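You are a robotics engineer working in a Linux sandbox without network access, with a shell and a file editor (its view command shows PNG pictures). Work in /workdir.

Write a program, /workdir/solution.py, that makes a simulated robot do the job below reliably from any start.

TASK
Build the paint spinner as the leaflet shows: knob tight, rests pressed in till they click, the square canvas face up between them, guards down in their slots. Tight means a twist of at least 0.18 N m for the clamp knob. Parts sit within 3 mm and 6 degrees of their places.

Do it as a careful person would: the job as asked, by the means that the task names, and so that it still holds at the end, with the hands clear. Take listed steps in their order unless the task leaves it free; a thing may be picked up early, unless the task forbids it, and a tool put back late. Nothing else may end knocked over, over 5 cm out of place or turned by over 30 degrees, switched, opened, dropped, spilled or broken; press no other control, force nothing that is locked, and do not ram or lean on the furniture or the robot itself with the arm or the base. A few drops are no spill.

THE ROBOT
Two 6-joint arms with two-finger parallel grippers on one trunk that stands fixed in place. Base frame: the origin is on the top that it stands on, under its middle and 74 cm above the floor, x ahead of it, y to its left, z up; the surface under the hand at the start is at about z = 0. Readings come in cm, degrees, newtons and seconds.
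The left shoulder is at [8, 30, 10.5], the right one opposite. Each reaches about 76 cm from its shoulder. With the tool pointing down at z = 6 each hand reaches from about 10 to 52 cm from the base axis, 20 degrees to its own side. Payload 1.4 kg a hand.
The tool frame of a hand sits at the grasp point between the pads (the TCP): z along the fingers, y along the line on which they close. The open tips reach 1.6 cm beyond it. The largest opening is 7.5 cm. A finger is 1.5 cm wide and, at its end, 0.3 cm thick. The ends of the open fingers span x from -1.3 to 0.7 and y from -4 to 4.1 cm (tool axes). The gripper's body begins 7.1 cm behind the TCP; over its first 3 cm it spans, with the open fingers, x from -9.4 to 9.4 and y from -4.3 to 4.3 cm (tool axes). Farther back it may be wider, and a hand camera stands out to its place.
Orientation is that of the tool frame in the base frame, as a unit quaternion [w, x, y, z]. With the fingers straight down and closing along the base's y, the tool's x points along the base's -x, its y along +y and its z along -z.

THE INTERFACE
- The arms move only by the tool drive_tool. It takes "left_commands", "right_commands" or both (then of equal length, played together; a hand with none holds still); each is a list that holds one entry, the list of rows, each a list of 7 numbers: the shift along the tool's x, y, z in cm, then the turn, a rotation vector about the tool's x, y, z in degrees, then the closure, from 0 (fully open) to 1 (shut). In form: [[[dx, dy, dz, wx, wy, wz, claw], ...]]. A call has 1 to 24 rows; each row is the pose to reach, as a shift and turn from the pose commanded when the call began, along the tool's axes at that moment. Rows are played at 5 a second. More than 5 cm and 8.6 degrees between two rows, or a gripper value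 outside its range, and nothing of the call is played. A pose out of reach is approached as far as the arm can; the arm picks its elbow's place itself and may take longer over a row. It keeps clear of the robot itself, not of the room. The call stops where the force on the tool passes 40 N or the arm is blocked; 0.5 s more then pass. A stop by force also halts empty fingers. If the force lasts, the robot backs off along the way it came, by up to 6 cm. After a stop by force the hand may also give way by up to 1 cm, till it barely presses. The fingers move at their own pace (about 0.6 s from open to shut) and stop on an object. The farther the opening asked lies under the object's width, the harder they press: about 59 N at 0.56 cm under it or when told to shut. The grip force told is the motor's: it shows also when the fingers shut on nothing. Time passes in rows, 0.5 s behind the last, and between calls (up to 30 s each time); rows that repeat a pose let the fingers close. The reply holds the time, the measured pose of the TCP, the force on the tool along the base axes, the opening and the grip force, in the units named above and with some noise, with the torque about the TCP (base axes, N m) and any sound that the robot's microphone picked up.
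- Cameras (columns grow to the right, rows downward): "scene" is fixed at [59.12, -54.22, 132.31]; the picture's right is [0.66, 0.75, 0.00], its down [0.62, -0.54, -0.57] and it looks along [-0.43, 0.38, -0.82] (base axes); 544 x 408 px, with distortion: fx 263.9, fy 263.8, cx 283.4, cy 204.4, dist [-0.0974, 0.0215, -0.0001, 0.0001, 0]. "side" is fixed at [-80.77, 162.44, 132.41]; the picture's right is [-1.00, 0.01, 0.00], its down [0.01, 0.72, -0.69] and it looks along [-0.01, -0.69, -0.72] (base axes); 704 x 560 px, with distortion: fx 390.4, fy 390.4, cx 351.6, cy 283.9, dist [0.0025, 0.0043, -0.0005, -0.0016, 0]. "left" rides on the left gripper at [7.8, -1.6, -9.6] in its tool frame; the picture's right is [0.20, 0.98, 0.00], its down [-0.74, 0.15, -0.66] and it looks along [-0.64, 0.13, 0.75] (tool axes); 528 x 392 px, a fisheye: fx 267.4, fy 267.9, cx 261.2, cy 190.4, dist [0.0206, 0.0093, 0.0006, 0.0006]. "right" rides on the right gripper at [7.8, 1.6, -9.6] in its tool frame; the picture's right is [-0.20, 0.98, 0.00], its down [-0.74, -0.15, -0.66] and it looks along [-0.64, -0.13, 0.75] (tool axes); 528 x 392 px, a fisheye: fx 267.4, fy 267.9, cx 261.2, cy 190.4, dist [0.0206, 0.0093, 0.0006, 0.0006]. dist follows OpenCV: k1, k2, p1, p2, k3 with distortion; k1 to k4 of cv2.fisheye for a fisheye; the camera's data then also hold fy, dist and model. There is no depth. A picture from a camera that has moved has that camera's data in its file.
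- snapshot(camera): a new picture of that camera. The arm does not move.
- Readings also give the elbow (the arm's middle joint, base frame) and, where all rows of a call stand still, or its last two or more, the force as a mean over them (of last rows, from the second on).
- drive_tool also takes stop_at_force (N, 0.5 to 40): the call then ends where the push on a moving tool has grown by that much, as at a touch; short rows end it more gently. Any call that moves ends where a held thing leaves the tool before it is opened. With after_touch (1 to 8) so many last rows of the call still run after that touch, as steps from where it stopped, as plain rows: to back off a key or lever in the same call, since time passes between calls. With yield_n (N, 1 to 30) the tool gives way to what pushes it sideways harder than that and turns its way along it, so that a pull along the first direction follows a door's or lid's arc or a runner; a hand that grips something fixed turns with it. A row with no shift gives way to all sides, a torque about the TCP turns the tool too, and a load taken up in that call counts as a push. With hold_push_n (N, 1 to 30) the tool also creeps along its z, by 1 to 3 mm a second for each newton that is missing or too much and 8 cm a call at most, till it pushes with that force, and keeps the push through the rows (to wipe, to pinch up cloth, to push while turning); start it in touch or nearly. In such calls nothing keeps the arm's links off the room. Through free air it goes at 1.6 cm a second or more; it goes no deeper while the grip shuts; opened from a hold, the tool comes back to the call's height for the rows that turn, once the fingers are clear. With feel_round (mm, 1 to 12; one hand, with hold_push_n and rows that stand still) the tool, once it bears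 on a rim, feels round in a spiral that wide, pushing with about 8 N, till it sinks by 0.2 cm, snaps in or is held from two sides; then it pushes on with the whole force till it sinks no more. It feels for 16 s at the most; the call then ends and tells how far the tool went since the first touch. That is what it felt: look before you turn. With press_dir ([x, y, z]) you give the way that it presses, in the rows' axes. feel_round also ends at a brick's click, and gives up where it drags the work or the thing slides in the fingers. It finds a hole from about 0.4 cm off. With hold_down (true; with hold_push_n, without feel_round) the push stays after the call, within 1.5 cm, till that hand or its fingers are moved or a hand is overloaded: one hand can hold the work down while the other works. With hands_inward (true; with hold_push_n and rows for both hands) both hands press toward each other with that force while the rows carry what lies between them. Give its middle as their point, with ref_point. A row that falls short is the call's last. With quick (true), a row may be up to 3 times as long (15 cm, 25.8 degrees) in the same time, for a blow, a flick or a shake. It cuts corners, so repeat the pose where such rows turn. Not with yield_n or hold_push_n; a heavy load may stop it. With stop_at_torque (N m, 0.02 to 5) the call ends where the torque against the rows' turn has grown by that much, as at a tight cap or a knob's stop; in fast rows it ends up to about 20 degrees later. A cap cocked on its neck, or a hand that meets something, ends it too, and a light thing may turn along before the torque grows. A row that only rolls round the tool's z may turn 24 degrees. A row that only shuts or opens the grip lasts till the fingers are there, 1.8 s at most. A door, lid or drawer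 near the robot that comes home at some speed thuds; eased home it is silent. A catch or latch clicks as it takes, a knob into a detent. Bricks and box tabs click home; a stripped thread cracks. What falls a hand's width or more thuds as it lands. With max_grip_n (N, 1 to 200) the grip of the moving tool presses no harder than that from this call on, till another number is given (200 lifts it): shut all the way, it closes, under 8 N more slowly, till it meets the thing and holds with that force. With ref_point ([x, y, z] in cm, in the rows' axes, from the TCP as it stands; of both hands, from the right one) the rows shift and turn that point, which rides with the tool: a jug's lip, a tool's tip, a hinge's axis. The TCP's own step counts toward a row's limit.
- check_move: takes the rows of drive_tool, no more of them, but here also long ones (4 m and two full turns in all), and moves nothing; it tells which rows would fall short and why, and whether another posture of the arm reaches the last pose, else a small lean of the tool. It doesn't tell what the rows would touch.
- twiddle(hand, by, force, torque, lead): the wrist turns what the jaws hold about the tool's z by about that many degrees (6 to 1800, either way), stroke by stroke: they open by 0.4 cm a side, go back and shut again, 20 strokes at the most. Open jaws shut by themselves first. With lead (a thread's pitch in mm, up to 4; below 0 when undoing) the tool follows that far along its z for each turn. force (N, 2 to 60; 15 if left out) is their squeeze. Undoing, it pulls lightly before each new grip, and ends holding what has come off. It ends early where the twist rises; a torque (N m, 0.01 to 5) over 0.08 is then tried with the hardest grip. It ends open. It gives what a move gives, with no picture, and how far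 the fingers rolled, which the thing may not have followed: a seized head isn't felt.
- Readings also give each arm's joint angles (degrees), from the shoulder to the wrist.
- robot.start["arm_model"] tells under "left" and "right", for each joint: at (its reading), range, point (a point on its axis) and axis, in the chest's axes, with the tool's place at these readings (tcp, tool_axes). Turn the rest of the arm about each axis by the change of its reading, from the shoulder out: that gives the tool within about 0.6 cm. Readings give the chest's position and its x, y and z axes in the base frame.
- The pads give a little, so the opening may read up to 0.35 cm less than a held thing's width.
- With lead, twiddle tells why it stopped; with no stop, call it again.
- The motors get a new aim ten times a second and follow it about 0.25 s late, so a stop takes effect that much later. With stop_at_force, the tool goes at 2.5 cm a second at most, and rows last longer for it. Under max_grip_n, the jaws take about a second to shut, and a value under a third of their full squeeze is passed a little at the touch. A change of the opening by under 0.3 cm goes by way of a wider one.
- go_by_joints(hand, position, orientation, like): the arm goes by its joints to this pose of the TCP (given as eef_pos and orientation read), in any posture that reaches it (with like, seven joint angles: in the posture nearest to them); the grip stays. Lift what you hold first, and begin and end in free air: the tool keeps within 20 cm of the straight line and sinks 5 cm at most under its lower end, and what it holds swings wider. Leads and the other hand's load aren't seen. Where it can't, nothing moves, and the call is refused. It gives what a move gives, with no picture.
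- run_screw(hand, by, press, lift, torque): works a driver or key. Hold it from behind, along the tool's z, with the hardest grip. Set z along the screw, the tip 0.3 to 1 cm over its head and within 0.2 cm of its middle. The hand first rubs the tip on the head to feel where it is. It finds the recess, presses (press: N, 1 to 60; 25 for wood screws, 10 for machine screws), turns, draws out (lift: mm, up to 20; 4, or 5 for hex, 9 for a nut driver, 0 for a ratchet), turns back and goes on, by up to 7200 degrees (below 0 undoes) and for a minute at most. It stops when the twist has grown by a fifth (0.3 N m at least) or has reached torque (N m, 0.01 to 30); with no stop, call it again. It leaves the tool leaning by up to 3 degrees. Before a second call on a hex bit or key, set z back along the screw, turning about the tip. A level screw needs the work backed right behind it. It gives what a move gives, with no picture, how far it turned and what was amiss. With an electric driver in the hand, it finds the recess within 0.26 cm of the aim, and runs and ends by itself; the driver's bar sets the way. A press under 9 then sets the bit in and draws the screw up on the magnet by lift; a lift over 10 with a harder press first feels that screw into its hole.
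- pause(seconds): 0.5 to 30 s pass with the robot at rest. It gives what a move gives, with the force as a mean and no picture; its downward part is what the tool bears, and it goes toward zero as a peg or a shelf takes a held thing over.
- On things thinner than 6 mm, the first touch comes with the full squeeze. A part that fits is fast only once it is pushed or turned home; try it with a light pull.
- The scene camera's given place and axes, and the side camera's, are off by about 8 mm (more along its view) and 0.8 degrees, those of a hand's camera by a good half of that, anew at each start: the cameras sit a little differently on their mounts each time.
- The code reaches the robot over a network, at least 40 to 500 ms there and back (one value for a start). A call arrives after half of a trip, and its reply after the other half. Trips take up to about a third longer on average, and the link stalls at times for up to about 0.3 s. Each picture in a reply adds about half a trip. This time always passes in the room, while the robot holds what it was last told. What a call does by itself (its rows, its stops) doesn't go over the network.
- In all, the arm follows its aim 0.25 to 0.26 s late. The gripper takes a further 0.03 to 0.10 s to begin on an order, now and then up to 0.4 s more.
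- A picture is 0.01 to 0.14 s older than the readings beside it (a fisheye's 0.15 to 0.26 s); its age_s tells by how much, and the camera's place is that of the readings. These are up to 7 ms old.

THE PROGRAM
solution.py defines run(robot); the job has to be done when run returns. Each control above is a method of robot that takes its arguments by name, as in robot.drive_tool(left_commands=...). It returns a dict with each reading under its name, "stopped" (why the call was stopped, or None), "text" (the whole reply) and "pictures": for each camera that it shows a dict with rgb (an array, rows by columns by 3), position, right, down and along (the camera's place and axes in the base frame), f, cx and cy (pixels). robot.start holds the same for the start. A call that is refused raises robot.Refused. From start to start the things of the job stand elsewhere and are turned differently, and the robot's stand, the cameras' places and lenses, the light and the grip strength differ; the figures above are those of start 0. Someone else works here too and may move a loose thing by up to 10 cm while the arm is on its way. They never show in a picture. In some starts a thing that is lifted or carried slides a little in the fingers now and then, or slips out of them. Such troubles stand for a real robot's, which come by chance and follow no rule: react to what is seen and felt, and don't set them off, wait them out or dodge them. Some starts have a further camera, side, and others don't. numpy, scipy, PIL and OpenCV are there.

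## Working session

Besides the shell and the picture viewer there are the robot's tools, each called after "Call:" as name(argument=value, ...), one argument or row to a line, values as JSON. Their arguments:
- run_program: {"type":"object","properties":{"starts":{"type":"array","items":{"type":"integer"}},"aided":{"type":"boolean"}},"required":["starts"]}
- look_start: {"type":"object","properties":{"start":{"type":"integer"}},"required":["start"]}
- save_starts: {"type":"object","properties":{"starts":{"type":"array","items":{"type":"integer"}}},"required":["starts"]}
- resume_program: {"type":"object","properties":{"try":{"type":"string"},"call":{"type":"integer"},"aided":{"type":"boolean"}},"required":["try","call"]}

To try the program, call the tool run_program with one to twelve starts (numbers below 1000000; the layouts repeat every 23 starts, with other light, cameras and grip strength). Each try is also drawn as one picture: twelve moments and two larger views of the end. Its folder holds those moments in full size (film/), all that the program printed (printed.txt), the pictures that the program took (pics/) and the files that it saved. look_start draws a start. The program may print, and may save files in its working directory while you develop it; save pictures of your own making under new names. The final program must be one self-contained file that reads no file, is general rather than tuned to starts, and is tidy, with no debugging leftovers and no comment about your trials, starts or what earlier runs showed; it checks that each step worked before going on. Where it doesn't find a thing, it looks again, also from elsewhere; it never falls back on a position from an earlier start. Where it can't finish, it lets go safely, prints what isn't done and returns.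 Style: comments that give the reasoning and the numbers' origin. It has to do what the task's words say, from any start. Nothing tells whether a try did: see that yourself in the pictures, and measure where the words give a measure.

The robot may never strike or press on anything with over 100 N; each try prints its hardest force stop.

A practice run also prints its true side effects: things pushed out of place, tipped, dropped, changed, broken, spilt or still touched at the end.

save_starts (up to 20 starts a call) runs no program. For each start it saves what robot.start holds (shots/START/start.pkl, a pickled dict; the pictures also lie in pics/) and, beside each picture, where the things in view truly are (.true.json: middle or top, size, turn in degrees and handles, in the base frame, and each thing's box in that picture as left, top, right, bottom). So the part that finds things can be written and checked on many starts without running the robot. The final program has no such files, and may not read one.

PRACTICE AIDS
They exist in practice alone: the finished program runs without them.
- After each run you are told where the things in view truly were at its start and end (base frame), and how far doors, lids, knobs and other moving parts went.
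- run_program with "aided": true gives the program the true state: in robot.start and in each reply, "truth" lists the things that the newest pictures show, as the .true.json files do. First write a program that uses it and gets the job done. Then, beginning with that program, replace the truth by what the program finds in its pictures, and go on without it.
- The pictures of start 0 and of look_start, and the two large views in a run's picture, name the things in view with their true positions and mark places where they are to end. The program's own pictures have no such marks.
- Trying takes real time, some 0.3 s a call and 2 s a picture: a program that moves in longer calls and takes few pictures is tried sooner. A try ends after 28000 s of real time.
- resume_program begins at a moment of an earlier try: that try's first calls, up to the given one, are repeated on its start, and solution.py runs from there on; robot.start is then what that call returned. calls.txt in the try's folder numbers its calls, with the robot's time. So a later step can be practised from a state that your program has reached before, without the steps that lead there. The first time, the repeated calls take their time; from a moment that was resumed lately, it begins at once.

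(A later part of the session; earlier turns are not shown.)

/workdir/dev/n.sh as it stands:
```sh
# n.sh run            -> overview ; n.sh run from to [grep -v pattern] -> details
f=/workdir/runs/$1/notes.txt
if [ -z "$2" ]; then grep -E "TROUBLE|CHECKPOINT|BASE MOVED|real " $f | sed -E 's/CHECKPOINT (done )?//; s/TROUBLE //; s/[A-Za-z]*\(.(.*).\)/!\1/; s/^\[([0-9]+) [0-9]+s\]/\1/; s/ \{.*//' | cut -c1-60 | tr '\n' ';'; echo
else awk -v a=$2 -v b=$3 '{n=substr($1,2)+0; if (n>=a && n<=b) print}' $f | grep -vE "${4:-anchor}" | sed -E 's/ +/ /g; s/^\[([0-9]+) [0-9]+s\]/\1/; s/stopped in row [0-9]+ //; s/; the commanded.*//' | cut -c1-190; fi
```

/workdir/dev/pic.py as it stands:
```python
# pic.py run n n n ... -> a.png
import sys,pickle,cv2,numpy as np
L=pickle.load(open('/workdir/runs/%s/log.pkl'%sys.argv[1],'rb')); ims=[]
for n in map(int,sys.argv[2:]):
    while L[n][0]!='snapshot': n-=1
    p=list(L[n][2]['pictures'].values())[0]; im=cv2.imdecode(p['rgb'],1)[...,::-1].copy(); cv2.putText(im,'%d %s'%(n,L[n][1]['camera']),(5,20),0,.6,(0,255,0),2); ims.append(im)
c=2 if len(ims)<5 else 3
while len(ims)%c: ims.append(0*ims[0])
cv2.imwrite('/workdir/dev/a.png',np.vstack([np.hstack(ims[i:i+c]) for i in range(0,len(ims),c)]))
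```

```bash
cd /workdir/dev; sh n.sh 031_start186 265 330
```

```text
265 cross 0.81 (-0.05 0.06 6.42 t0.2 y-45.4) | bla -0.1,0.1 z6.5 y-45 t0
265 confirm black arm 113 0.82 (-0.06 0.06 6.41 t0.5 y-45.5) | bla -0.1,0.1 z6.5 y-45 t0
265 CHECKPOINT done black arm
265 == orange arm 112 right 0.05 [ 0.1 0. -0.99] [2.73 0. 1.9 ] 4.8 (-0.05 0.06 6.45 t0.0 y44.6)
268 sight orange arm 1.0 [ 0.28 -0.21 0.73]
270 sight orange arm 0.98 [ 0.02 0.01 -0.02]
271 gripped 2.5 [-0.09 -0.02 -0.16 0.25 -0.16 -0.16]
280 held orange arm 0.95 [ 0.04 0.05 0.1 -1.1 -0.3 -0.24] (-0.28 0.30 10.91 t1.8 y44.3) | ora -0.3,0.2 z10.7 y45 t2
280 cross 0.79 (-0.06 0.07 6.46 t0.1 y-45.2) | bla -0.1,0.1 z6.5 y-45 t0
283 held orange arm 0.96 [ 0. -0.03 0. -0.87 0.05 0.02] (-0.08 0.04 9.09 t1.0 y44.9) | ora -0.1,0.0 z9.0 y45 t0
285 slide 1.45 (-0.10 0.03 7.85 t0.1 y44.9) F0,1,0 M-0.05 w2.50 | ora -0.1,0.0 z7.8 y45 t1
287 held orange arm 0.92 [-0.01 -0.01 -0. 0.26 0.02 -0.03] (-0.08 0.02 7.81 t0.4 y45.0) | ora -0.1,0.0 z7.8 y45 t1
288 stopped: (right hand): the force on the tool changed by as much as was asked
288 slide -0.35 (-0.10 -0.00 7.04 t0.4 y45.1) F-3,0,0 M0.00 w2.50 | ora -0.1,0.0 z7.0 y45 t1
289 text: the right tool went since the first touch: [-0.09, -0.13, 0.06]
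289 felt -0.09 F1,1,8 M-0.02 w2.50 | ora -0.1,-0.2 z6.7 y46 t2
290 slide 4.0 (-0.13 0.15 10.76 t1.7 y46.4) F-3,-1,-2 M-0.01 w2.50 | ora -0.1,0.0 z10.5 y46 t2
292 held orange arm 0.92 [0.01 0.03 0.02 0.02 0.47 0.09] (-0.09 0.05 10.78 t1.4 y46.3) | ora -0.1,0.0 z10.5 y46 t2
292 cross 0.81 (-0.06 -0.04 6.46 t0.1 y-45.2) | bla -0.1,0.0 z6.5 y-45 t0
295 held orange arm 0.95 [-0. -0.03 -0. 0.02 0.03 0. ] (-0.13 -0.09 8.94 t0.4 y44.7) | ora -0.1,-0.2 z8.9 y45 t0
297 slide 1.45 (-0.11 -0.01 7.82 t0.3 y44.8) F2,0,1 M0.03 w2.50 | ora -0.1,-0.1 z7.7 y45 t1
299 held orange arm 0.94 [-0. 0.01 0.03 0.06 0.04 -0.04] (-0.10 -0.00 7.79 t0.4 y44.9) | ora -0.1,-0.1 z7.7 y45 t1
300 stopped: (right hand): the force on the tool changed by as much as was asked
300 slide -0.35 (-0.17 0.02 7.01 t0.1 y45.0) F-3,0,0 M0.05 w2.50 | ora -0.2,-0.1 z7.0 y45 t0
301 text: the right tool went since the first touch: [-0.06, -0.08, 0.05]
301 felt -0.07 F1,1,8 M0.12 w2.50 | ora -0.2,-0.1 z6.7 y46 t2
302 slide 4.0 (-0.37 0.05 10.68 t1.5 y45.4) F-3,-1,-2 M0.04 w2.50 | ora -0.4,-0.1 z10.5 y46 t2
304 held orange arm 0.97 [-0.01 0.03 -0. 0.25 0.21 0.12] (-0.37 -0.01 10.72 t1.4 y45.4) | ora -0.4,0.0 z10.5 y46 t2
304 cross 0.81 (-0.08 -0.03 6.46 t0.1 y-45.3) | bla -0.1,0.0 z6.5 y-45 t0
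308 held orange arm 0.97 [-0.02 -0.03 -0. 0.01 -0.05 0.01] (-0.22 0.19 8.96 t0.4 y44.7) | ora -0.2,0.2 z8.9 y45 t0
310 slide 1.45 (-0.11 -0.02 8.29 t0.2 y44.7) F1,1,10 M0.02 w2.50 | ora -0.2,0.2 z8.3 y45 t1
312 held orange arm 0.95 [-0.01 -0.01 0.11 -0.31 1.49 0.09] (-0.22 0.29 8.47 t1.4 y44.9) | ora -0.2,0.2 z8.3 y45 t1
313 text: the right tool went since the first touch: [0.19, -0.14, -0.4]
313 felt -0.38 F0,1,8 M-0.09 w2.50 | ora -0.1,0.2 z7.2 y43 t8
314 slide -0.35 (-0.10 -0.30 6.64 t1.8 y43.3) F1,2,14 M-0.03 w2.52 | ora 0.1,-0.1 z4.4 y44 t28
319 cross 0.45 (0.03 -0.14 6.45 t0.1 y-46.1) | ora 0.4,0.2 z2.3 y44 t46
319 lower 0.17 (0.13 0.14 6.46 t0.2 y-136.0) | bla -0.0,-0.2 z6.5 y-46 t0
319 confirm orange arm 112 0.45 (0.04 -0.14 6.45 t0.3 y-46.1) | ora 0.4,0.2 z2.3 y44 t46
319 CHECKPOINT done orange arm
327 inspect knob 122 0.93 [ 37.98 -60.42 1.82] 37.51
327 == knob 122 right 3.61 [ 0.87 0. -0.5 ] [-0.86 0. 1.27] 5.35 (-11.40 40.07 0.54 t20.0 y57.8)
329 sight knob 0.87 [-0.15 0.01 0. ]
```

```bash
cd /workdir/dev; sed -n 255,503p src/60_hands.py
```

```text
    def take(self, hold):
        arm, kind = hold.arm, hold.kind
        found = inverse(hold.source) @ arm.tool()
        if kind is CANVAS:
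            arm.straight(shift(-8 * hold.taking[2, 2] * UP) @ arm.tool(arm.aim), 0.4, 2, 0, max_grip_n=10)
        if abs(arm.grip(0, 50) - hold.width + 0.1) > 0.4:
            raise Lost(f"the fingers shut to {arm.width} cm on the {kind.name}")
        hold.square_up(found)
        note('gripped', arm.width, untwist(inverse(hold.taking) @ found))
        self.put(hold.thing, None)
        hold.thing.is_built_in = False
        balls = kind.balls()
        arm.load = np.c_[place(hold.in_tool, balls[:, :3]), balls[:, 3]]
        if kind is GUARD:
            arm.load[1::2, 2] += SLIDE
        arm.straight(shift(hold.way_out) @ arm.tool(arm.aim), 0.8, 1)
        self.check_grip(hold)

    @staticmethod
    def check_grip(hold):
        if abs(hold.arm.width - hold.width + 0.1) > min(0.4, hold.width / 2):
            raise Lost(f"the {hold.kind.name} has slipped from the fingers")

    def look_at_base(self, arm, screens=()):
        """A picture from this hand and one from the other."""
        return [self.anchored(each.look(), screens) for each in (arm, arm.other)]

    def anchored(self, view, screens=()):
        """Sets a picture's camera pose right by the marks on the tray or, where they are hidden, by the posts."""
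        sighting = sight_base(view, self.base)
        if not sighting:
            guess = guess_base(view)
            sighting = guess is not None and sight_base(view, flattened(guess), (1, 0.5), 7)
        if sighting:
            seen, doubt, is_firm = view.pose @ sighting.seen, 0.04, sighting.marks >= 7
        else:
            screens = [*screens, *self.screens(("post", "rim")), view.arm.other]
            shown = (trace(POSTS, self.base, view, 1, screens) or [0])[-1]
            seen, score = best_of(POSTS, around(self.base, 0.8), [view], [0.25, 0.25, 0.15, 0.2, 0.2, 0.4], screens,
                                  0.55 if shown > 0.3 else -1)
            doubt, is_firm = 0.08, shown > 0.4 and score > 0.6
            note('anchor posts', view.arm.hand, shown, score)
            if shown < 0.08 or score < 0.5:
                view.doubt = 0.22
                return view
        off = place(seen, MARK_POINTS) - place(self.base, MARK_POINTS)
        note('anchor', view.arm.hand, sighting.marks if sighting else 0, off.mean(0))
        if norm(off[:, :2]).max() > 0.9 and is_firm:
            self.move_base(seen)
        view.pose, view.doubt = self.base @ inverse(seen) @ view.pose, doubt
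        return view

    def post_watcher(self, hold, anew=False):
        """Puts the free hand where its camera sees the held part past the other hand, and from another side
        than that does or, `anew`, than it did itself. It should see the tray's marks or the posts as well."""
        arm, is_guard = hold.arm.other, hold.kind is GUARD
        points = place(shift(-UP) @ hold.pose, grid([-10.8, 10.8], [0], [-2, 0.5, 4, 8, 12]) if is_guard
                       else self.rng.permutation(hold.kind.balls())[:16, :3])
        middle, screens = points.mean(0), self.screens() + [hold.arm]
        q, cameras = self.camera_postures(arm, middle, 24, 50, width=1.1 if is_guard else 0.45)
        q, cameras = np.vstack([arm.q, q]), np.vstack([[arm.tool() @ arm.mount()], cameras])
        sights = cameras[:, :3, 3] - middle
        merit = (2 * self.would_show(arm, cameras, points, screens).mean(1) - norm(sights) / 40
                 - np.abs(q - arm.q).max(1) / 600 - 2 * ramp(hold.arm.gap_to(*arm.balls(q)), 8, 3))
        sights = unit(sights)
        if is_guard:
            posts = place(hold.goal, grid([-13, -9.9, 9.9, 13], [-1.8, 1.8], [3, 6.4]))
            merit += (1.5 * ramp(np.abs(sights @ hold.goal[:3, 1]), 0.1, 0.45)
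                      + 2 * self.would_show(arm, cameras, posts, screens).mean(1))
        else:
            marks = place(self.base, MARK_POINTS)
            sharp = ramp(self.sharpness(self.narrow_view[arm], cameras, marks), 2.5, 5)
            merit += (norm(np.cross(sights, unit((hold.arm.tool() @ hold.arm.mount())[:3, 3] - middle))) - 0.7 * sights[:, 2] ** 2
                      + 1.2 * (sharp * self.would_show(arm, cameras, marks, screens)).mean(1))
        merit[0] += 0.35
        merit -= anew * ramp(sights @ sights[0], 0.8, 1)
        for best in np.argsort(-merit)[:2]:
            with contextlib.suppress(OutOfReach):
                return best and arm.travel(q[best], 0.5, 3)

    def fit_built(self, thing, pose, views, screens, reach=0.45, may_tip=True):
        """Fits a built-in part that may have shifted or turned a little from `pose`."""
        kind = close_up(thing.kind)
        screens = [*screens, *self.screens(kind.name), *(self.solids[other.name] for other in self.built(KNOB, REST)
                                                         if other is not thing)]
        spread = [0.25, 0.25, *([0.2, 1, 1] if may_tip else [0.04, 0.3, 0.3]), 0.01 if kind.is_round else 5]
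        pose, score = best_of(kind, around(pose, reach), views, spread, screens, 0.55 if reach else -1)
        if kind is BEARING:
            # One that has missed the pin's top by a little hangs on it at about 25 degrees.
            cocked = thing.pose @ shift(0.7 * UP) @ turn(2, np.arange(0, 360, 45)) @ turn(1, 25) @ shift(-kind.middle)
            return best_of(kind, [pose, *cocked], views, [0.25, 0.25, 0.2, 6, 6, 0.01], screens, 0.8)
        return pose, score

    def sight_held(self, hold, views):
        """Measures how the part sits in the hand; views[0] is that hand's own. Returns whether it was made out."""
        kind, start = close_up(hold.kind), views[0].pose @ hold.in_camera
        screens, across = self.screens() + [hold.arm], np.abs(hold.in_tool[1, :3])
        starts, spread = [start], np.r_[0.25 - 0.12 * across, 1 + 3 * across] * [1, 1, 1, 1, 1, 0.01 if kind.is_round else 1]
        # A large part may have slid out along the fingers, or swung about the pads, and still be held.
        if kind is GUARD_FACE:
            # Its own hand sees a guard edge on, so across its plane the pads tell more than the pictures.
            starts, spread = [seek_guard(start, views[1], screens)], [0.4, 0.35 * views[0].doubt, 0.4, 0.12, 2, 0.12]
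        elif not kind.is_round:
            slides, swings = grid(np.arange(0, SLIDE if kind is CANVAS else 0.1, 0.6), [0, -7, 7]).T
            starts = start @ inverse(hold.in_tool) @ shift(np.outer(slides, UP)) @ turn(1, swings) @ hold.in_tool
        if kind is CANVAS:
            starts = [*starts, best_of(kind, starts, views[1:], 3 * spread, screens, 0.7, (12, 8, 5, 3))[0]]
        pose, score = start, 0
        if starts[0] is not None:
            pose, score = best_of(kind, starts, views, spread, screens, 0.72 if kind is CANVAS else 0.62, (8, 5, 3, 2, 1.5))
        note('held', kind.name, score, untwist(inverse(start) @ pose), rel(self, pose), '' if score else 'UNSEEN', tell(hold.kind))
        hold.in_camera = inverse(views[0].pose) @ pose
        if kind is GUARD_FACE:
            hold.square_up(inverse(hold.arm.mount() @ hold.in_camera))
        hold.in_tool = inverse(hold.arm.tool()) @ pose
        return score > 0.25

    def bring(self, hold, height):
        """Moves the held part through free air till its mouth is exactly over its place."""
        hold.arm.straight(hold.tool_at(height), 0.7, 3)
        hold.arm.settle(hold.tool_at(height), place(hold.in_tool, hold.mouth))

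    def slide(self, hold, height, step=0.4, **options):
        """Takes the held part straight down or up."""
        arm = hold.arm
        tool = arm.tool(arm.aim)
        way = place(hold.goal, hold.mouth) + height * UP - place(tool @ hold.in_tool, hold.mouth)
        stopped = arm.straight(shift(way) @ tool, step, 2, **options)
        note('slide', height, rel(self, hold.pose), sense(arm), tell(hold.kind))
        return stopped

    def move_cross(self, move):
        """Notes that the cross has moved, with all that is on it."""
        for thing in self.built(BLACK_ARM, ORANGE_ARM, KNOB, REST, CANVAS):
            self.put(thing, move @ thing.pose)

    def spin(self, angle):
        axis = shift(self.built(ORANGE_ARM)[0].pose[:3, 3])
        self.move_cross(axis @ turn(2, angle) @ inverse(axis))

    def sight_cross(self, views, screens=()):
        """Follows the cross, which spins at a touch. The arm laid last shows best. The one under it
        lies square to it but for 2 degrees of play."""
        arms = self.built(ORANGE_ARM, BLACK_ARM) * (not self.built(CANVAS))
        for upper in arms[:1]:
            best, best_score = upper.pose, 0.3
            for angle in sorted(range(-88, 89, 8), key=abs):
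                pose, score = self.fit_built(upper, upper.pose @ turn(2, angle), views, screens, 0 if angle else 0.45, False)
                if score - abs(angle) / 600 > best_score and norm((pose - self.base)[:2, 3]) < 0.9:
                    best, best_score = pose, score
                if best_score > 0.7 or self.left.is_busy or self.right.is_busy:
                    break
            note('cross', best_score, rel(self, best), tell(upper.kind))
            self.move_cross(flattened(best) @ inverse(flattened(upper.pose)))
        for lower in arms[1:]:
            square = min(arms[0].pose @ turn(2, [90, 270]), key=lambda pose: np.abs(pose - lower.pose).sum())
            pose, score = self.fit_built(lower, square, views, screens, 0, False)
            off = untwist(inverse(square) @ pose)
            note('lower', score, rel(self, pose), tell(lower.kind))
            is_likely = score > 0.3 and norm(off[:2]) < 0.4 and abs(off[5]) < 3.5
            self.put(lower, shift(ARM_Z * UP) @ flattened(pose if is_likely else square))
        for rest in self.built(REST):
            self.put(rest, min(self.holes(), key=lambda hole: norm(hole[2][:3, 3] - rest.middle))[2])

    def holes(self):
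        """The four places for rests: the arm, the turn to its end, and the pose there with x pointing outward."""
        return [(thing, end, flattened(thing.pose) @ turn(2, end) @ shift([HOLE_AT, 0, KNOB_Z]))
                for thing in self.built(ORANGE_ARM, BLACK_ARM) for end in (0, 180)]

    def carry(self, hold):
        """Carries the part over its place and posts the other hand to watch."""
        arm = hold.arm
        # A guard, which may have slid, is kept up to 1 cm higher where the wrist allows it.
        q = arm.joints_for(hold.tool_at(hold.seat.depth + 2.5 + np.c_[[0, 0.5, 1]] * (hold.kind is GUARD)))
        arm.travel(q[arm.clearance(q, ignore=["other arm"]).argmax()], None, 2, [arm.joints_for(hold.tool_at(0))])
        self.check_grip(hold)
        if hold.seat.is_final and not arm.other.is_busy:
            self.post_watcher(hold)

    def aim(self, hold):
        """Measures where the held part is, and the cross if it goes there. A hand that holds the cross
        sees little, so the other then goes by its own picture alone, which shows both."""
        is_alone = hold.arm.other.is_busy
        views = [hold.arm.look()] if is_alone else self.look_at_base(hold.arm, [hold.solid])
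        is_seen = self.sight_held(hold, views)
        if hold.seat.carrier and (is_alone or hold.height > hold.seat.depth + 1.3):
            self.sight_cross(views, [hold.arm, hold.solid])
        return is_seen or is_alone

    def hover(self, hold, gap=0.3):
        """Brings the part to `gap` over where it first meets its seat, measuring twice on the way. After
        two misses the measure is likely to be off again, so the part is aimed 2.5 mm to one side after another."""
        hold.misses += 1
        for height in (1.8 * gap, gap):
            if not self.aim(hold):
                self.post_watcher(hold, True)
                self.aim(hold)
            hold.in_tool = hold.in_tool @ shift(place(turn(2, 120 * hold.misses), [0.25 * (hold.misses > 1), 0, 0]))
            self.bring(hold, hold.seat.depth + height)

    @staticmethod
    def feel(hold, width=4):
        """Has a part that bears on a rim feel round for its way in. Returns whether it sank."""
        arm, before = hold.arm, hold.height
        arm.send(np.array([arm.command] * 2), hold_push_n=7, feel_round=width, press_dir=arm.down)
        note('felt', hold.height - before, sense(arm), tell(hold.kind))
        return hold.height < before - 0.3

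    def insert(self, hold):
        """Lowers the part into its seat. It first goes 5.5 mm in, which makes about 8 N if it bears on the rim
        instead. Arm and fingers give by more than their readings tell, so cameras and force judge which it is."""
        depth = hold.seat.depth
        for _ in range(5):
            self.hover(hold)
            self.slide(hold, depth - 0.55)
            self.aim(hold)
            is_free = hold.height < depth - 0.3 and hold.arm.force[2] < 4.5
            for _ in range(3):
                if not (is_free or self.feel(hold) or hold.height < 0.25):
                    break
                self.slide(hold, -0.35, stop_at_force=12)
                if hold.height < 0.25:
                    return hold.arm.ease()
                is_free = False
            self.slide(hold, depth + 2, 0.7)
            hold.arm.accept_position()
        raise Trouble(f"the {hold.kind.name} does not go into its place")

    def set_down(self, hold):
        self.slide(hold, -0.25, 0.6, stop_at_force=10)
        hold.arm.ease()

    def let_go(self, hold):
        arm, kind = hold.arm, hold.kind
        arm.grip(hold.width + 1.2)
        arm.load = NO_LOAD
        self.put(hold.thing, hold.seat.frame @ hold.spot)
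        arm.retreat(APPROACH.get(kind, 3.0))

    def put_back(self, hold):
        """Returns a part that is in the hand to where it was taken from."""
        hold.seat = Seat(self, None, inverse(self.base) @ hold.source, hold.way_out[2] - 2.5, is_final=False)
        hold.spot, hold.leaving = hold.seat.places[0], hold.taking
        hold.arm.travel(hold.arm.joints_for(hold.tool_at(hold.way_out[2])), None, 2)
        self.bring(hold, hold.way_out[2] - 1)
        self.set_down(hold)
        self.let_go(hold)
```

```bash
cd /workdir/dev; for f in ../runs/02[4-9]_*/notes.txt ../runs/03*/notes.txt; do awk -v f=$f '/done black arm/{on=1} /done orange arm/{on=0} on && /slide -0.35|felt/{s=s " | " $3 " " $4 " " $5 " " $6 " " $7} END{if (s ~ /felt/) print substr(f,9,14), s}' $f; done | cut -c1-260; grep -l "done orange arm" ../runs/02[4-9]_*/notes.txt ../runs/03*/notes.txt | wc -l; grep -h "confirm orange" ../runs/02[4-9]_*/notes.txt ../runs/03*/notes.txt | awk '{print $7}' | sort -n | tr '\n' ' '; echo;  grep -h "confirm black" ../runs/02[4-9]_*/notes.txt ../runs/03*/notes.txt | awk '{print $7}' | sort -n | tr '\n' ' '
```

```text
024_start70/no  | slide -0.35 (0.10 -0.22 7.06 | felt -0.58 F0,1,7 M0.01 w2.51 | slide -0.35 (0.10 0.00 6.48
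024_start78/no  | slide -0.35 (0.12 0.49 6.83 | felt -0.49 F2,-4,8 M-0.03 w2.51 | slide -0.35 (0.01 -0.10 6.43
024_start79/no  | slide -0.35 (0.41 -0.07 6.80 | felt -0.54 F-1,0,8 M-0.03 w2.51 | slide -0.35 (0.08 0.06 6.77 | felt -0.81 F-1,-1,8 M0.00 w2.51 | slide -0.35 (-0.00 -0.36 6.66
024_start80/no  | slide -0.35 (-0.03 -0.09 7.01 | felt -0.05 F0,0,8 M0.05 w2.50 | felt -1.6 F1,-1,8 M0.04 w2.50 | slide -0.35 (0.37 -0.25 6.63
024_start88/no  | slide -0.35 (-0.23 -0.09 7.00 | felt -0.59 F0,-1,8 M-0.02 w2.52 | slide -0.35 (0.06 -0.15 6.46
025_start101/n  | slide -0.35 (-0.35 0.35 6.87 | felt -0.54 F0,-4,8 M0.02 w2.52 | slide -0.35 (0.19 0.03 6.49
025_start102/n  | felt -1.74 F3,1,5 M0.00 w2.49 | slide -0.35 (0.34 0.20 6.69
025_start103/n  | felt -1.02 F1,1,4 M0.03 w2.51 | slide -0.35 (0.21 -0.37 6.85 | felt -0.46 F0,1,7 M0.02 w2.51 | slide -0.35 (0.27 -0.01 6.44
025_start104/n  | felt -2.51 F-1,0,5 M-0.02 w2.53 | slide -0.35 (0.28 0.07 6.72 | felt -1.03 F0,-1,7 M0.02 w2.53 | slide -0.35 (0.05 -0.20 6.36
025_start107/n  | felt -1.46 F1,1,5 M0.00 w2.51 | slide -0.35 (0.26 0.05 6.62
025_start92/no  | slide -0.35 (-0.11 -0.09 6.97 | felt -0.06 F0,0,8 M0.06 w2.52 | slide -0.35 (-0.03 -0.20 7.28 | felt -0.35 F0,0,8 M-0.06 w2.52 | slide -0.35 (-0.24 -0.29 6.89 | felt -0.04 F0,0,8 M-0.03 w2.52 | felt 0.06 F0,0,8 M-0.03 w2.52 | felt -0.02 F0,0,
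025_start94/no  | felt -2.02 F1,1,5 M-0.01 w2.51 | slide -0.35 (0.02 0.20 6.38
025_start96/no  | slide -0.35 (0.06 0.07 6.95 | felt -0.03 F0,-1,8 M-0.10 w2.50 | slide -0.35 (0.21 -0.02 6.94 | felt -0.12 F0,-1,8 M0.04 w2.50 | felt -1.34 F0,0,7 M0.03 w2.50 | slide -0.35 (0.33 0.03 6.58
028_start118/n  | felt -1.34 F0,0,7 M-0.02 w2.50 | slide -0.35 (-0.28 0.29 7.02 | felt -0.68 F0,0,6 M0.02 w2.50 | slide -0.35 (-0.18 0.07 6.25
028_start123/n  | slide -0.35 (-0.43 -0.06 6.83 | felt -0.53 F1,-1,8 M-0.02 w2.50 | slide -0.35 (-0.19 0.15 6.28
028_start126/n  | slide -0.35 (0.57 -0.19 7.46 | felt -1.04 F1,1,7 M-0.05 w2.51 | slide -0.35 (-0.12 0.14 6.34
028_start131/n  | felt -1.06 F0,0,7 M-0.02 w2.50 | slide -0.35 (0.73 0.16 7.20 | felt -0.86 F-3,-1,5 M-0.01 w2.50 | slide -0.35 (0.25 -0.09 6.29
028_start135/n  | slide -0.35 (-0.25 -0.10 6.98 | felt -0.55 F-2,0,8 M0.02 w2.48 | slide -0.35 (0.21 0.01 6.34
028_start137/n  | slide -0.35 (-0.01 -0.41 7.03 | felt -0.47 F-1,1,7 M0.01 w2.52 | slide -0.35 (0.01 -0.03 6.56
029_start143/n  | slide -0.35 (-0.26 0.25 6.96 | felt -0.54 F0,-3,7 M-0.01 w2.52 | slide -0.35 (0.03 0.20 6.36
029_start146/n  | felt -1.53 F0,0,7 M0.00 w2.50 | slide -0.35 (0.14 -0.10 6.89 | felt -0.62 F0,0,8 M0.03 w2.50 | slide -0.35 (-0.01 -0.13 6.39
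029_start147/n  | felt -1.72 F0,-2,6 M0.00 w2.52 | slide -0.35 (-0.21 0.08 6.48
029_start155/n  | felt -0.22 F-1,0,8 M-0.09 w2.52 | felt -0.01 F0,0,8 M0.02 w2.52 | felt -0.26 F0,0,8 M0.04 w2.52 | felt -0.06 F0,0,8 M0.02 w2.52 | felt -1.37 F0,0,5 M0.01 w2.52 | slide -0.35 (0.43 0.13 6.60 | slide -0.35 (-0.23 -0.04 6.41
029_start159/n  | slide -0.35 (-0.11 -0.10 7.17 | felt -0.8 F0,1,7 M-0.02 w2.50 | slide -0.35 (-0.17 -0.09 6.33
029_start160/n  | felt 0.0 F-1,0,8 M0.00 w2.48 | felt -0.33 F-2,2,8 M0.04 w2.48 | slide -0.35 (-0.20 0.10 7.31 | felt -0.3 F-3,2,8 M0.01 w2.48 | felt 0.17 F-1,0,8 M-0.03 w2.48 | felt 0.26 F-1,0,8 M0.00 w2.48 | slide -0.35 (-0.07 -0.50 6.83 | felt -0.38 F-2,2,8
030_start170/n  | felt -1.51 F1,-3,7 M-0.02 w2.51 | slide -0.35 (-0.11 0.14 6.99 | felt -0.07 F0,-3,8 M-0.04 w2.51 | slide -0.35 (-0.03 -0.08 6.44
030_start183/n  | felt -1.05 F-2,2,7 M0.05 w2.52 | slide -0.35 (0.09 -0.05 7.08 | felt 0.04 F-2,1,8 M0.04 w2.52 | slide -0.35 (0.08 -0.15 7.16 | felt -0.06 F-2,1,8 M0.08 w2.52 | felt -1.91 F-1,0,7 M0.02 w2.52 | slide -0.35 (0.08 -0.09 6.53
031_start184/n  | slide -0.35 (-0.14 0.10 6.97 | felt -0.56 F0,-1,8 M-0.02 w2.50 | slide -0.35 (-0.17 -0.10 6.47
031_start186/n  | slide -0.35 (-0.10 -0.00 7.04 | felt -0.09 F1,1,8 M-0.02 w2.50 | slide -0.35 (-0.17 0.02 7.01 | felt -0.07 F1,1,8 M0.12 w2.50 | felt -0.38 F0,1,8 M-0.09 w2.50 | slide -0.35 (-0.10 -0.30 6.64
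031_start187/n  | slide -0.35 (-0.15 0.18 6.88 | felt -0.6 F0,0,8 M0.00 w2.49 | slide -0.35 (-0.02 -0.05 6.44
031_start200/n  | slide -0.35 (-0.11 0.08 6.88 | felt -0.62 F0,0,6 M-0.03 w2.52 | slide -0.35 (0.03 0.05 6.18
031_start203/n  | slide -0.35 (-0.01 -0.17 6.93 | felt -0.52 F0,-1,8 M-0.03 w2.52 | slide -0.35 (0.08 -0.05 6.33
57
0.45 0.67 0.71 0.74 0.75 0.77 0.77 0.79 0.81 0.82 0.83 0.83 0.83 0.84 0.84 0.84 0.84 0.85 0.85 0.86 0.86 0.86 0.87 0.87 0.87 0.88 0.88 0.88 0.88 0.88 0.88 0.88 0.88 0.89 0.89 0.89 0.89 0.89 0.89 0.9 0.9 0.9 0.9 0.91 0.91 0.91 0.91 0.91 0.91 0.91 0.91 0.91 0.91 0.91 0.91 0.92 0.92 0.92 0.93 0.93 
0.63 0.65 0.66 0.68 0.69 0.69 0.7 0.7 0.7 0.7 0.71 0.73 0.73 0.73 0.74 0.74 0.74 0.74 0.75 0.75 0.76 0.76 0.76 0.77 0.77 0.77 0.78 0.79 0.79 0.79 0.79 0.8 0.8 0.8 0.8 0.8 0.8 0.8 0.81 0.81 0.81 0.81 0.81 0.81 0.81 0.81 0.81 0.82 0.82 0.82 0.82 0.83 0.83 0.83 0.83 0.83 0.84 0.85 0.85 
```

```bash
cd /workdir/dev; sed -n 1,200p src/40_parts.py
```

```text
# --------------------------------------------------------------- the parts

def ramp(value, low, high):
    return np.clip((value - low) / (high - low), 0, 1)


# How much a colour is like a part's, from r = ln(red / green), b = ln(blue / green) and the
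# brightness. The limits lie between the part under glare and the wood of bench and board.
WOOD = np.array([0.14, -0.25])
TINTS = {
    "wood": lambda r, b, light: ramp(np.hypot(r - WOOD[0], 0.8 * (b - WOOD[1] + 0.03)), 0.14, 0.09),
    "red": lambda r, b, light: ramp(np.minimum(r + 2 * b, r - 2.5 * b), 0.02, 0.18),
    "orange": lambda r, b, light: ramp(np.minimum(r + 0.5 * b - 0.15, -b - 0.12), 0, 0.12),
    "yellow": lambda r, b, light: ramp(np.minimum(-b - r - 0.22, 4 * r), 0, 0.22),
    "blue": lambda r, b, light: ramp(np.minimum(b, 0.25 - r), 0.15, 0.28),
    "teal": lambda r, b, light: ramp(-r - 2 * np.abs(b + 0.05), 0.08, 0.25),
    "pale": lambda r, b, light: ramp(np.abs(b - r + 0.04), 0.22, 0.1) * ramp(light, 50, 90),
    "brown": lambda r, b, light: ramp(r, 0.19, 0.27) * ramp(np.abs(r + b + 0.1), 0.35, 0.25),
    "white": lambda r, b, light: ramp(b - r, -0.22, -0.08) * ramp(light, 110, 170),
    "black": lambda r, b, light: ramp(b - r, -0.28, -0.14) * ramp(b - r, 0.2, 0.08) * ramp(light, 160, 120),
    "dark": lambda r, b, light: ramp(light + 150 * (r - b).clip(0), 200, 80),
    "any": lambda r, b, light: np.ones_like(light)}


def ring(radius, z, x=0.0):
    angles = np.linspace(0, 2 * np.pi, 28, endpoint=False)
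    return np.c_[np.cos(angles), np.sin(angles), 0 * angles] * radius / np.cos(np.pi / 28) + [x, 0, z]


def lathe(*profile):
    return np.vstack([ring(radius, z) for radius, z in profile])


class Kind:
    """A kind of part. Its origin is the middle of its body's underside; `size` is that body's and
    `pins` are (radius, from, to) of what stands out along z. It is recognised by the outline of
    convex `pieces` of one tint, with `holes` as (rim, the way that it faces in z). It stands at
    one of the `levels`: mostly on the bench, or 1.2 cm higher on the board or on one of the arms."""

    def __init__(self, name, count, size, tint, pieces, holes=(), pins=(), turns=None, reversible=False,
                 levels=(0, 1.2)):
        self.name, self.count, self.size, self.tint = name, count, np.array(size), tint
        self.pieces, self.holes, self.pins = pieces, holes, pins
        self.turns, self.reversible, self.levels = turns, reversible, levels
        self.is_round = turns is None
        self.middle = self.size[2] / 2 * UP

    def outline(self, eye):
        """Points along the outline as seen from `eye` (all in the part's frame), the outline's
        direction there, with the part on its right, and whether it is that of a hole."""
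        along = unit(self.middle - eye)
        right = unit(np.cross(along, [0.01, 0.02, 1]))
        axes = np.array([right, np.cross(along, right), along])

        def flat(points):
            p = (points - eye) @ axes.T
            return (p[:, :2] / np.maximum(p[:, 2:], 0.5)).astype(np.float32)

        shapes = self.pieces + [rim for rim, way in self.holes if way * unit(eye - rim[0])[2] > 0.3]
        hulls = [shape[cv2.convexHull(flat(shape), returnPoints=False)[:, 0]] for shape in shapes]
        found = []
        for number, hull in enumerate(hulls):
            is_hole = number >= len(self.pieces)
            sides = np.roll(hull, -1, 0) - hull
            counts = np.maximum(np.ceil(norm(sides) / 0.5), 3 if len(hull) < 9 else 1).astype(int)
            side = np.repeat(np.arange(len(hull)), counts)
            share = (np.arange(len(side)) - (np.cumsum(counts) - counts)[side] + 0.5) / counts[side]
            points = hull[side] + share[:, None] * sides[side]
            keep = np.ones(len(points), bool)
            for other in [] if is_hole else hulls[:number] + hulls[number + 1:len(self.pieces)]:
                corners = flat(other)
                edges, offsets = unit(np.roll(corners, -1, 0) - corners), flat(points)[:, None] - corners
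                keep &= (edges[:, 0] * offsets[..., 1] - edges[:, 1] * offsets[..., 0]).min(1) < -0.002
            found.append(np.c_[points, unit(sides[side]) * (-1 if is_hole else 1), np.full(len(side), is_hole)][keep])
        found = np.vstack(found)
        return found[:, :3], found[:, 3:6], found[:, 6] > 0

    def balls(self):
        """The part as balls (x, y, z, radius), for keeping it clear while it is carried."""
        radius = np.clip(self.size.min() / 2, 0.2, 0.8)
        reach = self.size / 2 - radius
        centres = grid(*[np.linspace(-r, r, int(np.ceil(r / 1.3)) + 1) for r in reach])
        if self.is_round:
            centres[:, :2] = unit(centres[:, :2]) * reach[0]
        pins = [(0, 0, z, r) for r, low, high in self.pins for z in (low + r, high - r)]
        return np.array([(*(centre + self.middle), radius) for centre in centres] + pins)

    def resting(self, points, yaws, slants):
        """Poses of a round part that has its middle over points of the ground and its axis slanted toward the yaws."""
        hull = lathe(*[(radius, z) for radius, *ends in [(self.size[0] / 2, 0, self.size[2]), *self.pins] for z in ends])
        poses = turn(2, yaws) @ turn(1, slants) @ shift(-self.middle)
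        return shift(points - place(poses, hull)[..., 2:].min(-2) * UP) @ poses

    def turned_over(self, pose):
        return pose @ shift(2 * self.middle) @ turn(0, 180)


class Sheet(Kind):
    """A thin plate: besides its outline, both borders of each narrow face that looks at the camera count."""

    def outline(self, eye):
        half, found = self.size / 2, []
        for axis, way, side in itertools.product((0, 2), (-1, 1), (-1, 1)):
            if way * (eye - self.middle)[axis] > half[axis] + 1 or side * eye[1] > 0:
                # The corners are rounded, so the last 1.2 cm of each edge are left out.
                along = np.eye(3)[2 - axis]
                steps = np.arange(1.2 - half @ along, half @ along - 1.2, 0.4)
                points = self.middle + half * (way * np.eye(3)[axis] + [0, side, 0]) + np.outer(steps, along)
                found.append(np.c_[points, np.outer(np.sign(np.cross(along, points - eye) @ [0, side, 0]), along)])
        # Right before the camera, an edge may lie too many pixels off to be found.
        found = np.vstack(found)
        found = found[norm(found[:, :3] - eye) > 5]
        return found[:, :3], found[:, 3:], np.zeros(len(found), bool)


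# Heights of the parts' undersides in the finished spinner, the stud's top and pitch, and the parts'
# sizes, all as measured in close pictures from the hands.
HUB_Z, ARM_Z, KNOB_Z, CANVAS_Z = 2.85, 6.45, 7.65, 9.25
STUD_TOP, PITCH = 9.05, 0.125
HOLE_AT = 6.96
END_HOLES = [(ring(0.32, 1.2, x), 1) for x in (-HOLE_AT, HOLE_AT)]
ARM_ENDS = [grid([1.35 * s, 8.4 * s], [-1.3, 1.3], [0, 1.2]) for s in (-1, 1)]
BEARING = Kind("bearing", 2, (2.6, 2.6, 0.8), "red", [ring(1.08, 0.8)], [(ring(0.762, 0.8), 1)], reversible=True)
SPACER = Kind("spacer", 1, (1.75, 1.75, 1.4), "yellow", [lathe((0.87, 0), (0.87, 1.4))],
              [(ring(0.545, 1.4), 1)], reversible=True)
HUB = Kind("hub", 1, (4, 4, 3.6), "pale", [ring(2, 3.6), lathe((0.4, 3.6), (0.4, 6.1))], pins=[(0.4, 3.6, 6.2)])
# Its sides mirror the bench, so it is told by its top. From close by, its whole outline counts.
HUB_BODY = Kind("hub", 1, HUB.size, "any", [lathe((2, 0), (2, 3.6)), HUB.pieces[1]])
BLACK_ARM = Kind("black arm", 1, (16.8, 2.6, 1.2), "black", ARM_ENDS + [grid([-1.35, 1.35], [-1.3, 1.3], [0, 0.6])],
                 END_HOLES + [(ring(0.44, 0.6), 1)], turns=2)
ORANGE_ARM = Kind("orange arm", 1, (16.8, 2.6, 1.2), "orange",
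                  ARM_ENDS + [grid([-1.35, 1.35], [-1.3, 1.3], [0.6, 1.2])], END_HOLES + [(ring(0.44, 1.2), 1)], turns=2)
KNOB = Kind("knob", 1, (3.15, 3.15, 1.9), "blue", [lathe((1.57, 0), (1.57, 1.68), (1.33, 1.9))], [(ring(0.45, 0), -1)])
REST = Kind("rest", 4, (2.8, 2.8, 1.6), "yellow", [lathe((1.4, 0), (1.4, 1.6)), lathe((0.5, 1.6), (0.5, 2.1), (0.27, 2.8))],
            pins=[(0.3, -0.9, 0), (0.5, 1.6, 2.8)])
CANVAS = Kind("canvas", 1, (12.7, 12.7, 1.8), "teal", [grid([-6.35, 6.35], [-6.35, 6.35], [0, 1.8])], turns=4,
              levels=[3.3])
GUARD = Kind("guard", 4, (21.6, 0.4, 13), "white", [grid([-10.3, 10.3], [-0.2, 0.2], [13])], turns=2, levels=[1])
# In the stand a guard is told by its bright top edge. Once it is free, its whole outline counts.
GUARD_FACE = Sheet("guard", 4, GUARD.size, "any", [grid([-10.8, 10.8], [-0.2, 0.2], [0, 13])], turns=2)
GUARD_CORNERS = grid([-10.8, 10.8], [0], [0])
BOARD = Kind("board", 1, (17.5, 17.5, 1.2), "brown", [grid([-8.73, 8.73], [-8.73, 8.73], [0, 1.2])], turns=4, levels=[0])
POSTS = Kind("posts", 1, (2 * BASE_HALF, 2 * BASE_HALF, 2 * POST_TOP), "dark",
             [grid(*[[POST_INNER, BASE_HALF]] * 2, [TRAY_Z, POST_TOP]) * [*corner, 1] for corner in grid([-1, 1], [-1, 1])], turns=4)
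KINDS = [GUARD, CANVAS, BOARD, ORANGE_ARM, BLACK_ARM, HUB, REST, KNOB, BEARING, SPACER]


def close_up(kind):
    return {GUARD: GUARD_FACE, HUB: HUB_BODY}.get(kind, kind)


def trace(kind, pose, view, reach, screens=()):
    """Looks for the part's edges within `reach` pixels of where `pose` puts them. Returns the
    outline's points, their normals in the picture, how far out the edges lie, how well each one
    fits, and the share of the outline that shows."""
    eye = place(inverse(pose), view.eye)
    face = kind.turned_over(np.eye(4)) if kind.reversible and eye[2] < kind.middle[2] else np.eye(4)
    points, directions, is_hole = kind.outline(place(face, eye))
    points, directions = place(face, points), directions @ face[:3, :3].T
    keep = view.shows(place(pose, points))
    for solid in screens:
        keep &= ~solid.hides(view.eye, place(pose, points))
    if keep.sum() < 8:
        return None
    points, directions, is_hole = points[keep], directions[keep], is_hole[keep, None]
    at = view.pixels(place(pose, points))
    tangents = unit(view.pixels(place(pose, points + 0.01 * directions)) - at)
    normals = np.c_[tangents[:, 1], -tangents[:, 0]]
    # Profiles across the outline in quarter pixels; a side's colour is taken 1.5 px off the edge.
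    steps = np.arange(-int(4 * reach) - 6, int(4 * reach) + 7) / 4
    colours = sample(view.smooth, at[:, None] + steps[:, None] * normals[:, None]).astype(np.float32) / 64
    like, light = view.likeness(kind.tint, colours), colours.mean(2) + 20
    if kind is BEARING:
        # Its red seal lies between steel rings that may be dark or glaring, so only redness counts.
        colours = colours @ np.array([[1], [-1.7], [0.7]], np.float32) * 2
    slope = (4 * norm(ndimage.gaussian_filter1d(colours, 2.5, axis=1, order=1, mode="nearest"))
             / light.mean(1, keepdims=True))[:, 6:-6]
    drop = np.clip(like[:, :-12] - like[:, 12:], 0, 1)
    darker = ramp(light[:, :-12] / light[:, 12:], 1.03, 1.3)
    expected = np.maximum(drop, np.where(is_hole, darker * (kind is not BEARING), 0.4 * like[:, :-12]))
    steps, rows = steps[6:-6], np.arange(len(points))
    best = (np.sqrt(slope) * (0.2 + expected) * (1 - 0.5 * (steps / reach) ** 2)).argmax(1)
    # The tint tells which edge it is, and the steepest slope nearby where exactly that lies.
    best = np.where(np.abs(steps - steps[best, None]) <= 1, slope, 0).argmax(1)
    merit = ramp(slope[rows, best], 0.01, 0.06) * (0.15 + 0.85 * ramp(expected[rows, best], 0, 0.6))
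    return points, normals, steps[best], merit, keep.mean()


def fit_part(kind, pose, views, spread, reaches=(5, 3, 2), screens=()):
    """Moves a part's outline onto its edges in one or more pictures. `spread` says how far it may be
    from `pose`: cm along and degrees about its own axes. Returns the pose, and from 0 to 1 how well
    it fits. Of several cameras each may be off by its `doubt`, and blur may swell an outline."""
    start, slips = pose, np.zeros((len(views), 4))
    prior = np.r_[spread, np.ravel([[view.doubt if len(views) > 1 else 1e-3] * 3 + [0.3] for view in views])]
    about = shift(kind.middle)
    for reach in (*reaches, 0):
        moved = np.r_[untwist(inverse(start @ about) @ pose @ about), slips.ravel()]
        information, gradient = np.diag(prior ** -2), moved / prior ** 2
        score, weight = 0.0, 1e-6
```

```bash
cd /workdir/dev; cat tg.py; cat > t74.py <<'E'
import pickle,sys,re,glob,numpy as np
for run in sys.argv[1:]:
    N=open('../runs/%s/notes.txt'%run).read().split('\n')
    a=[int(l[1:].split()[0]) for l in N if 'done black' in l][0]; b=([int(l[1:].split()[0]) for l in N if 'done orange' in l]+[a+150])[0]
    L=pickle.load(open('../runs/%s/log.pkl'%run,'rb'))
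    print(run)
    for i in range(a,min(b,len(L))):
        n,k,r=L[i]
        if 'feel_round' in k:
            out=''
            for j in (i-1,i):
                T={t['name']:t for t in L[j][2].get('truth',[])}
                for nm in ('orange spinner arm','black spinner arm','spinner hub'):
                    if nm in T:
                        t=T[nm]; o=T.get('orange spinner arm',t)
                        out+=' %s %s y%.1f t%.0f'%(nm[:3],np.round(np.array(t['centre'])-(np.array(o['centre'])*[1,1,0]),2),t['yaw'],t['tilt'])
                out+=' =>'
            print(i,'%.1fs'%(r['time']-L[i-1][2]['time']),out)
E
python3 t74.py 031_start186 030_start183 030_start170 025_start96 024_start80 031_start184 031_start187 031_start200 031_start203 028_start137 028_start135
```

```text
# tg.py run name a b : all true things of a name whenever they change
import pickle,sys,numpy as np
L=pickle.load(open('/workdir/runs/%s/log.pkl'%sys.argv[1],'rb')); known=[]
for i,(n,k,r) in enumerate(L):
    new=[t for t in r.get('truth') or [] if sys.argv[2] in t['name'] and all(np.linalg.norm(np.subtract(t['centre']+[t['tilt']/8],u['centre']+[u['tilt']/8]))>float((sys.argv+[.25])[5]) for u in known)]
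    known+=new
    if new and int(sys.argv[3])<=i<=int(sys.argv[4]): print(i,*['%s y%d t%d |'%(t['centre'],t['yaw'],t['tilt']) for t in new])
031_start186
289 17.5s  ora [0.  0.  7.7] y47.0 t1 bla [0.1 0.  7.1] y-44.0 t1 spi [0.1 0.  6. ] y76.0 t1 => ora [0.  0.  7.6] y48.0 t2 bla [0.  0.1 7.1] y-43.0 t0 spi [0.  0.1 6. ] y77.0 t0 =>
301 17.4s  ora [0.  0.  7.7] y47.0 t0 bla [0.1 0.1 7.1] y-43.0 t1 spi [0.1 0.  6. ] y77.0 t1 => ora [0.  0.  7.6] y48.0 t2 bla [0.1 0.1 7.1] y-43.0 t0 spi [0.1 0.  6. ] y76.0 t0 =>Traceback (most recent call last):
  File "/workdir/dev/t74.py", line 18, in <module>
    print(i,'%.1fs'%(r['time']-L[i-1][2]['time']),out)
                               ~~~~~~~~~^^^^^^^^
KeyError: 'time'
```

```bash
cd /workdir/dev; sed -i "s/L\[i-1\]\[2\]\['time'\]/max(x[2].get('time',0) for x in L[:i])/" t74.py; python3 t74.py 030_start183 030_start170 025_start96 024_start80 031_start184 031_start187 031_start200 031_start203 028_start137 028_start135 | tr -s ' '; python3 pic.py 031_start186 288 289 300 301
```

```text
030_start183
283 19.8s ora [0. 0. 8.7] y-30.0 t2 bla [-0.1 0.1 7.1] y-120.0 t0 spi [0. 0.1 6. ] y114.0 t0 => ora [0. 0. 7.7] y-28.0 t2 bla [-0.1 0.1 7.1] y-119.0 t1 spi [-0.1 0.1 6. ] y115.0 t1 =>
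285 17.1s ora [0. 0. 7.7] y-28.0 t3 bla [-0.2 0.1 7.1] y-119.0 t0 spi [-0.1 0.1 6. ] y115.0 t0 => ora [0. 0. 7.7] y-27.0 t3 bla [-0.1 0.1 7.1] y-117.0 t1 spi [0. 0.1 6. ] y116.0 t1 =>
298 18.0s ora [0. 0. 7.7] y-27.0 t2 bla [-0.1 0. 7.1] y-117.0 t0 spi [0. 0. 6.] y116.0 t0 => ora [0. 0. 7.7] y-27.0 t2 bla [-0.1 0.1 7.1] y-116.0 t0 spi [0. 0.2 6. ] y118.0 t0 =>
310 12.7s ora [0. 0. 9.1] y-25.0 t2 bla [0.1 0.2 7.1] y-116.0 t2 spi [0.1 0.2 6. ] y118.0 t2 => ora [0. 0. 7.1] y-24.0 t1 bla [0. 0. 7.1] y-115.0 t1 spi [0.1 0. 6. ] y118.0 t1 =>
030_start170
302 18.6s ora [0. 0. 9.1] y102.0 t1 bla [ 0. -0.1 7.1] y-168.0 t5 spi [ 0.1 -0.1 6. ] y118.0 t5 => ora [0. 0. 7.7] y101.0 t3 bla [ 0. -0.1 7.1] y-169.0 t1 spi [ 0.1 -0.1 6. ] y117.0 t1 =>
304 16.8s ora [0. 0. 7.8] y102.0 t5 bla [ 0. -0.2 7.1] y-168.0 t1 spi [ 0.1 -0.1 6. ] y117.0 t1 => ora [0. 0. 7.7] y102.0 t7 bla [ 0. -0.1 7.2] y-169.0 t9 spi [0.1 0.1 6.1] y117.0 t8 =>
025_start96
314 17.2s ora [0. 0. 7.7] y-167.0 t3 bla [ 0. -0.1 7.1] y-75.0 t2 spi [0. 0. 6.] y-39.0 t2 => ora [0. 0. 7.7] y-166.0 t5 bla [0.1 0. 7.1] y-74.0 t3 spi [0. 0. 6.] y-38.0 t3 =>
329 17.2s ora [0. 0. 7.7] y-165.0 t3 bla [ 0.1 -0.1 7.1] y-74.0 t2 spi [0. 0. 6.] y-37.0 t2 => ora [0. 0. 7.7] y-164.0 t2 bla [0.1 0. 7.1] y-72.0 t1 spi [0. 0. 6.] y-36.0 t1 =>
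346 10.5s ora [0. 0. 9.1] y-164.0 t2 bla [ 0. -0.2 7.1] y-75.0 t0 spi [ 0. -0.2 6. ] y-37.0 t0 => ora [0. 0. 8.1] y-164.0 t5 bla [ 0. -0.1 7.2] y-74.0 t9 spi [-0.1 -0.3 6.1] y-35.0 t8 =>
024_start80
458 17.5s ora [0. 0. 7.7] y-31.0 t178 bla [0. 0.1 7.1] y-121.0 t1 spi [0. 0.2 6. ] y113.0 t1 => ora [0. 0. 7.7] y-31.0 t177 bla [-0.1 0. 7.1] y-121.0 t2 spi [0. 0.1 6. ] y113.0 t2 =>
472 19.2s ora [0. 0. 9.] y-31.0 t166 bla [-0.1 0.1 7.1] y-122.0 t1 spi [-0.1 0.2 6. ] y113.0 t1 => ora [0. 0. 7.9] y-32.0 t166 bla [-0.2 0.1 7.1] y-123.0 t5 spi [-0.2 0.1 6. ] y111.0 t4 =>
031_start184
363 17.7s ora [0. 0. 7.6] y-24.0 t2 bla [-0.1 0. 7.1] y-113.0 t0 spi [-0.1 0. 6. ] y129.0 t0 => ora [0. 0. 7.1] y-23.0 t4 bla [ 0. -0.1 7.1] y-113.0 t4 spi [0. 0. 6.] y129.0 t4 =>
031_start187
341 17.6s ora [0. 0. 7.6] y-74.0 t1 bla [0. 0. 7.1] y15.0 t1 spi [ 0.1 -0.1 6. ] y-54.0 t1 => ora [0. 0. 7.1] y-74.0 t2 bla [0. 0. 7.1] y16.0 t1 spi [0.1 0. 6. ] y-54.0 t1 =>
031_start200
299 2.5s ora [0. 0. 7.6] y60.0 t2 bla [0.1 0. 7.1] y-30.0 t3 spi [ 0.1 -0.1 6. ] y-147.0 t3 => ora [0. 0. 7.1] y60.0 t4 bla [0.1 0. 7.1] y-30.0 t4 spi [ 0.1 -0.1 6. ] y-147.0 t4 =>
031_start203
292 10.6s ora [0. 0. 7.6] y150.0 t1 bla [0. 0. 7.1] y-120.0 t3 spi [0. 0.2 6. ] y0.0 t3 => ora [0. 0. 7.1] y151.0 t2 bla [0. 0. 7.1] y-119.0 t2 spi [0. 0.1 6. ] y1.0 t2 =>
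028_start137
277 9.8s ora [0. 0. 7.6] y-30.0 t3 bla [0.1 0.1 7.1] y-120.0 t3 spi [0.1 0.1 6. ] y114.0 t3 => ora [0. 0. 7.1] y-30.0 t4 bla [0. 0. 7.1] y-121.0 t4 spi [ 0.1 -0.1 6. ] y114.0 t4 =>
028_start135
250 14.8s ora [0. 0. 7.7] y-103.0 t1 bla [0.2 0. 7.1] y167.0 t3 spi [ 0.1 -0.1 6. ] y85.0 t3 => ora [0. 0. 7.1] y-104.0 t3 bla [0. 0. 7.1] y166.0 t3 spi [-0.1 -0.1 6. ] y85.0 t3 =>
```

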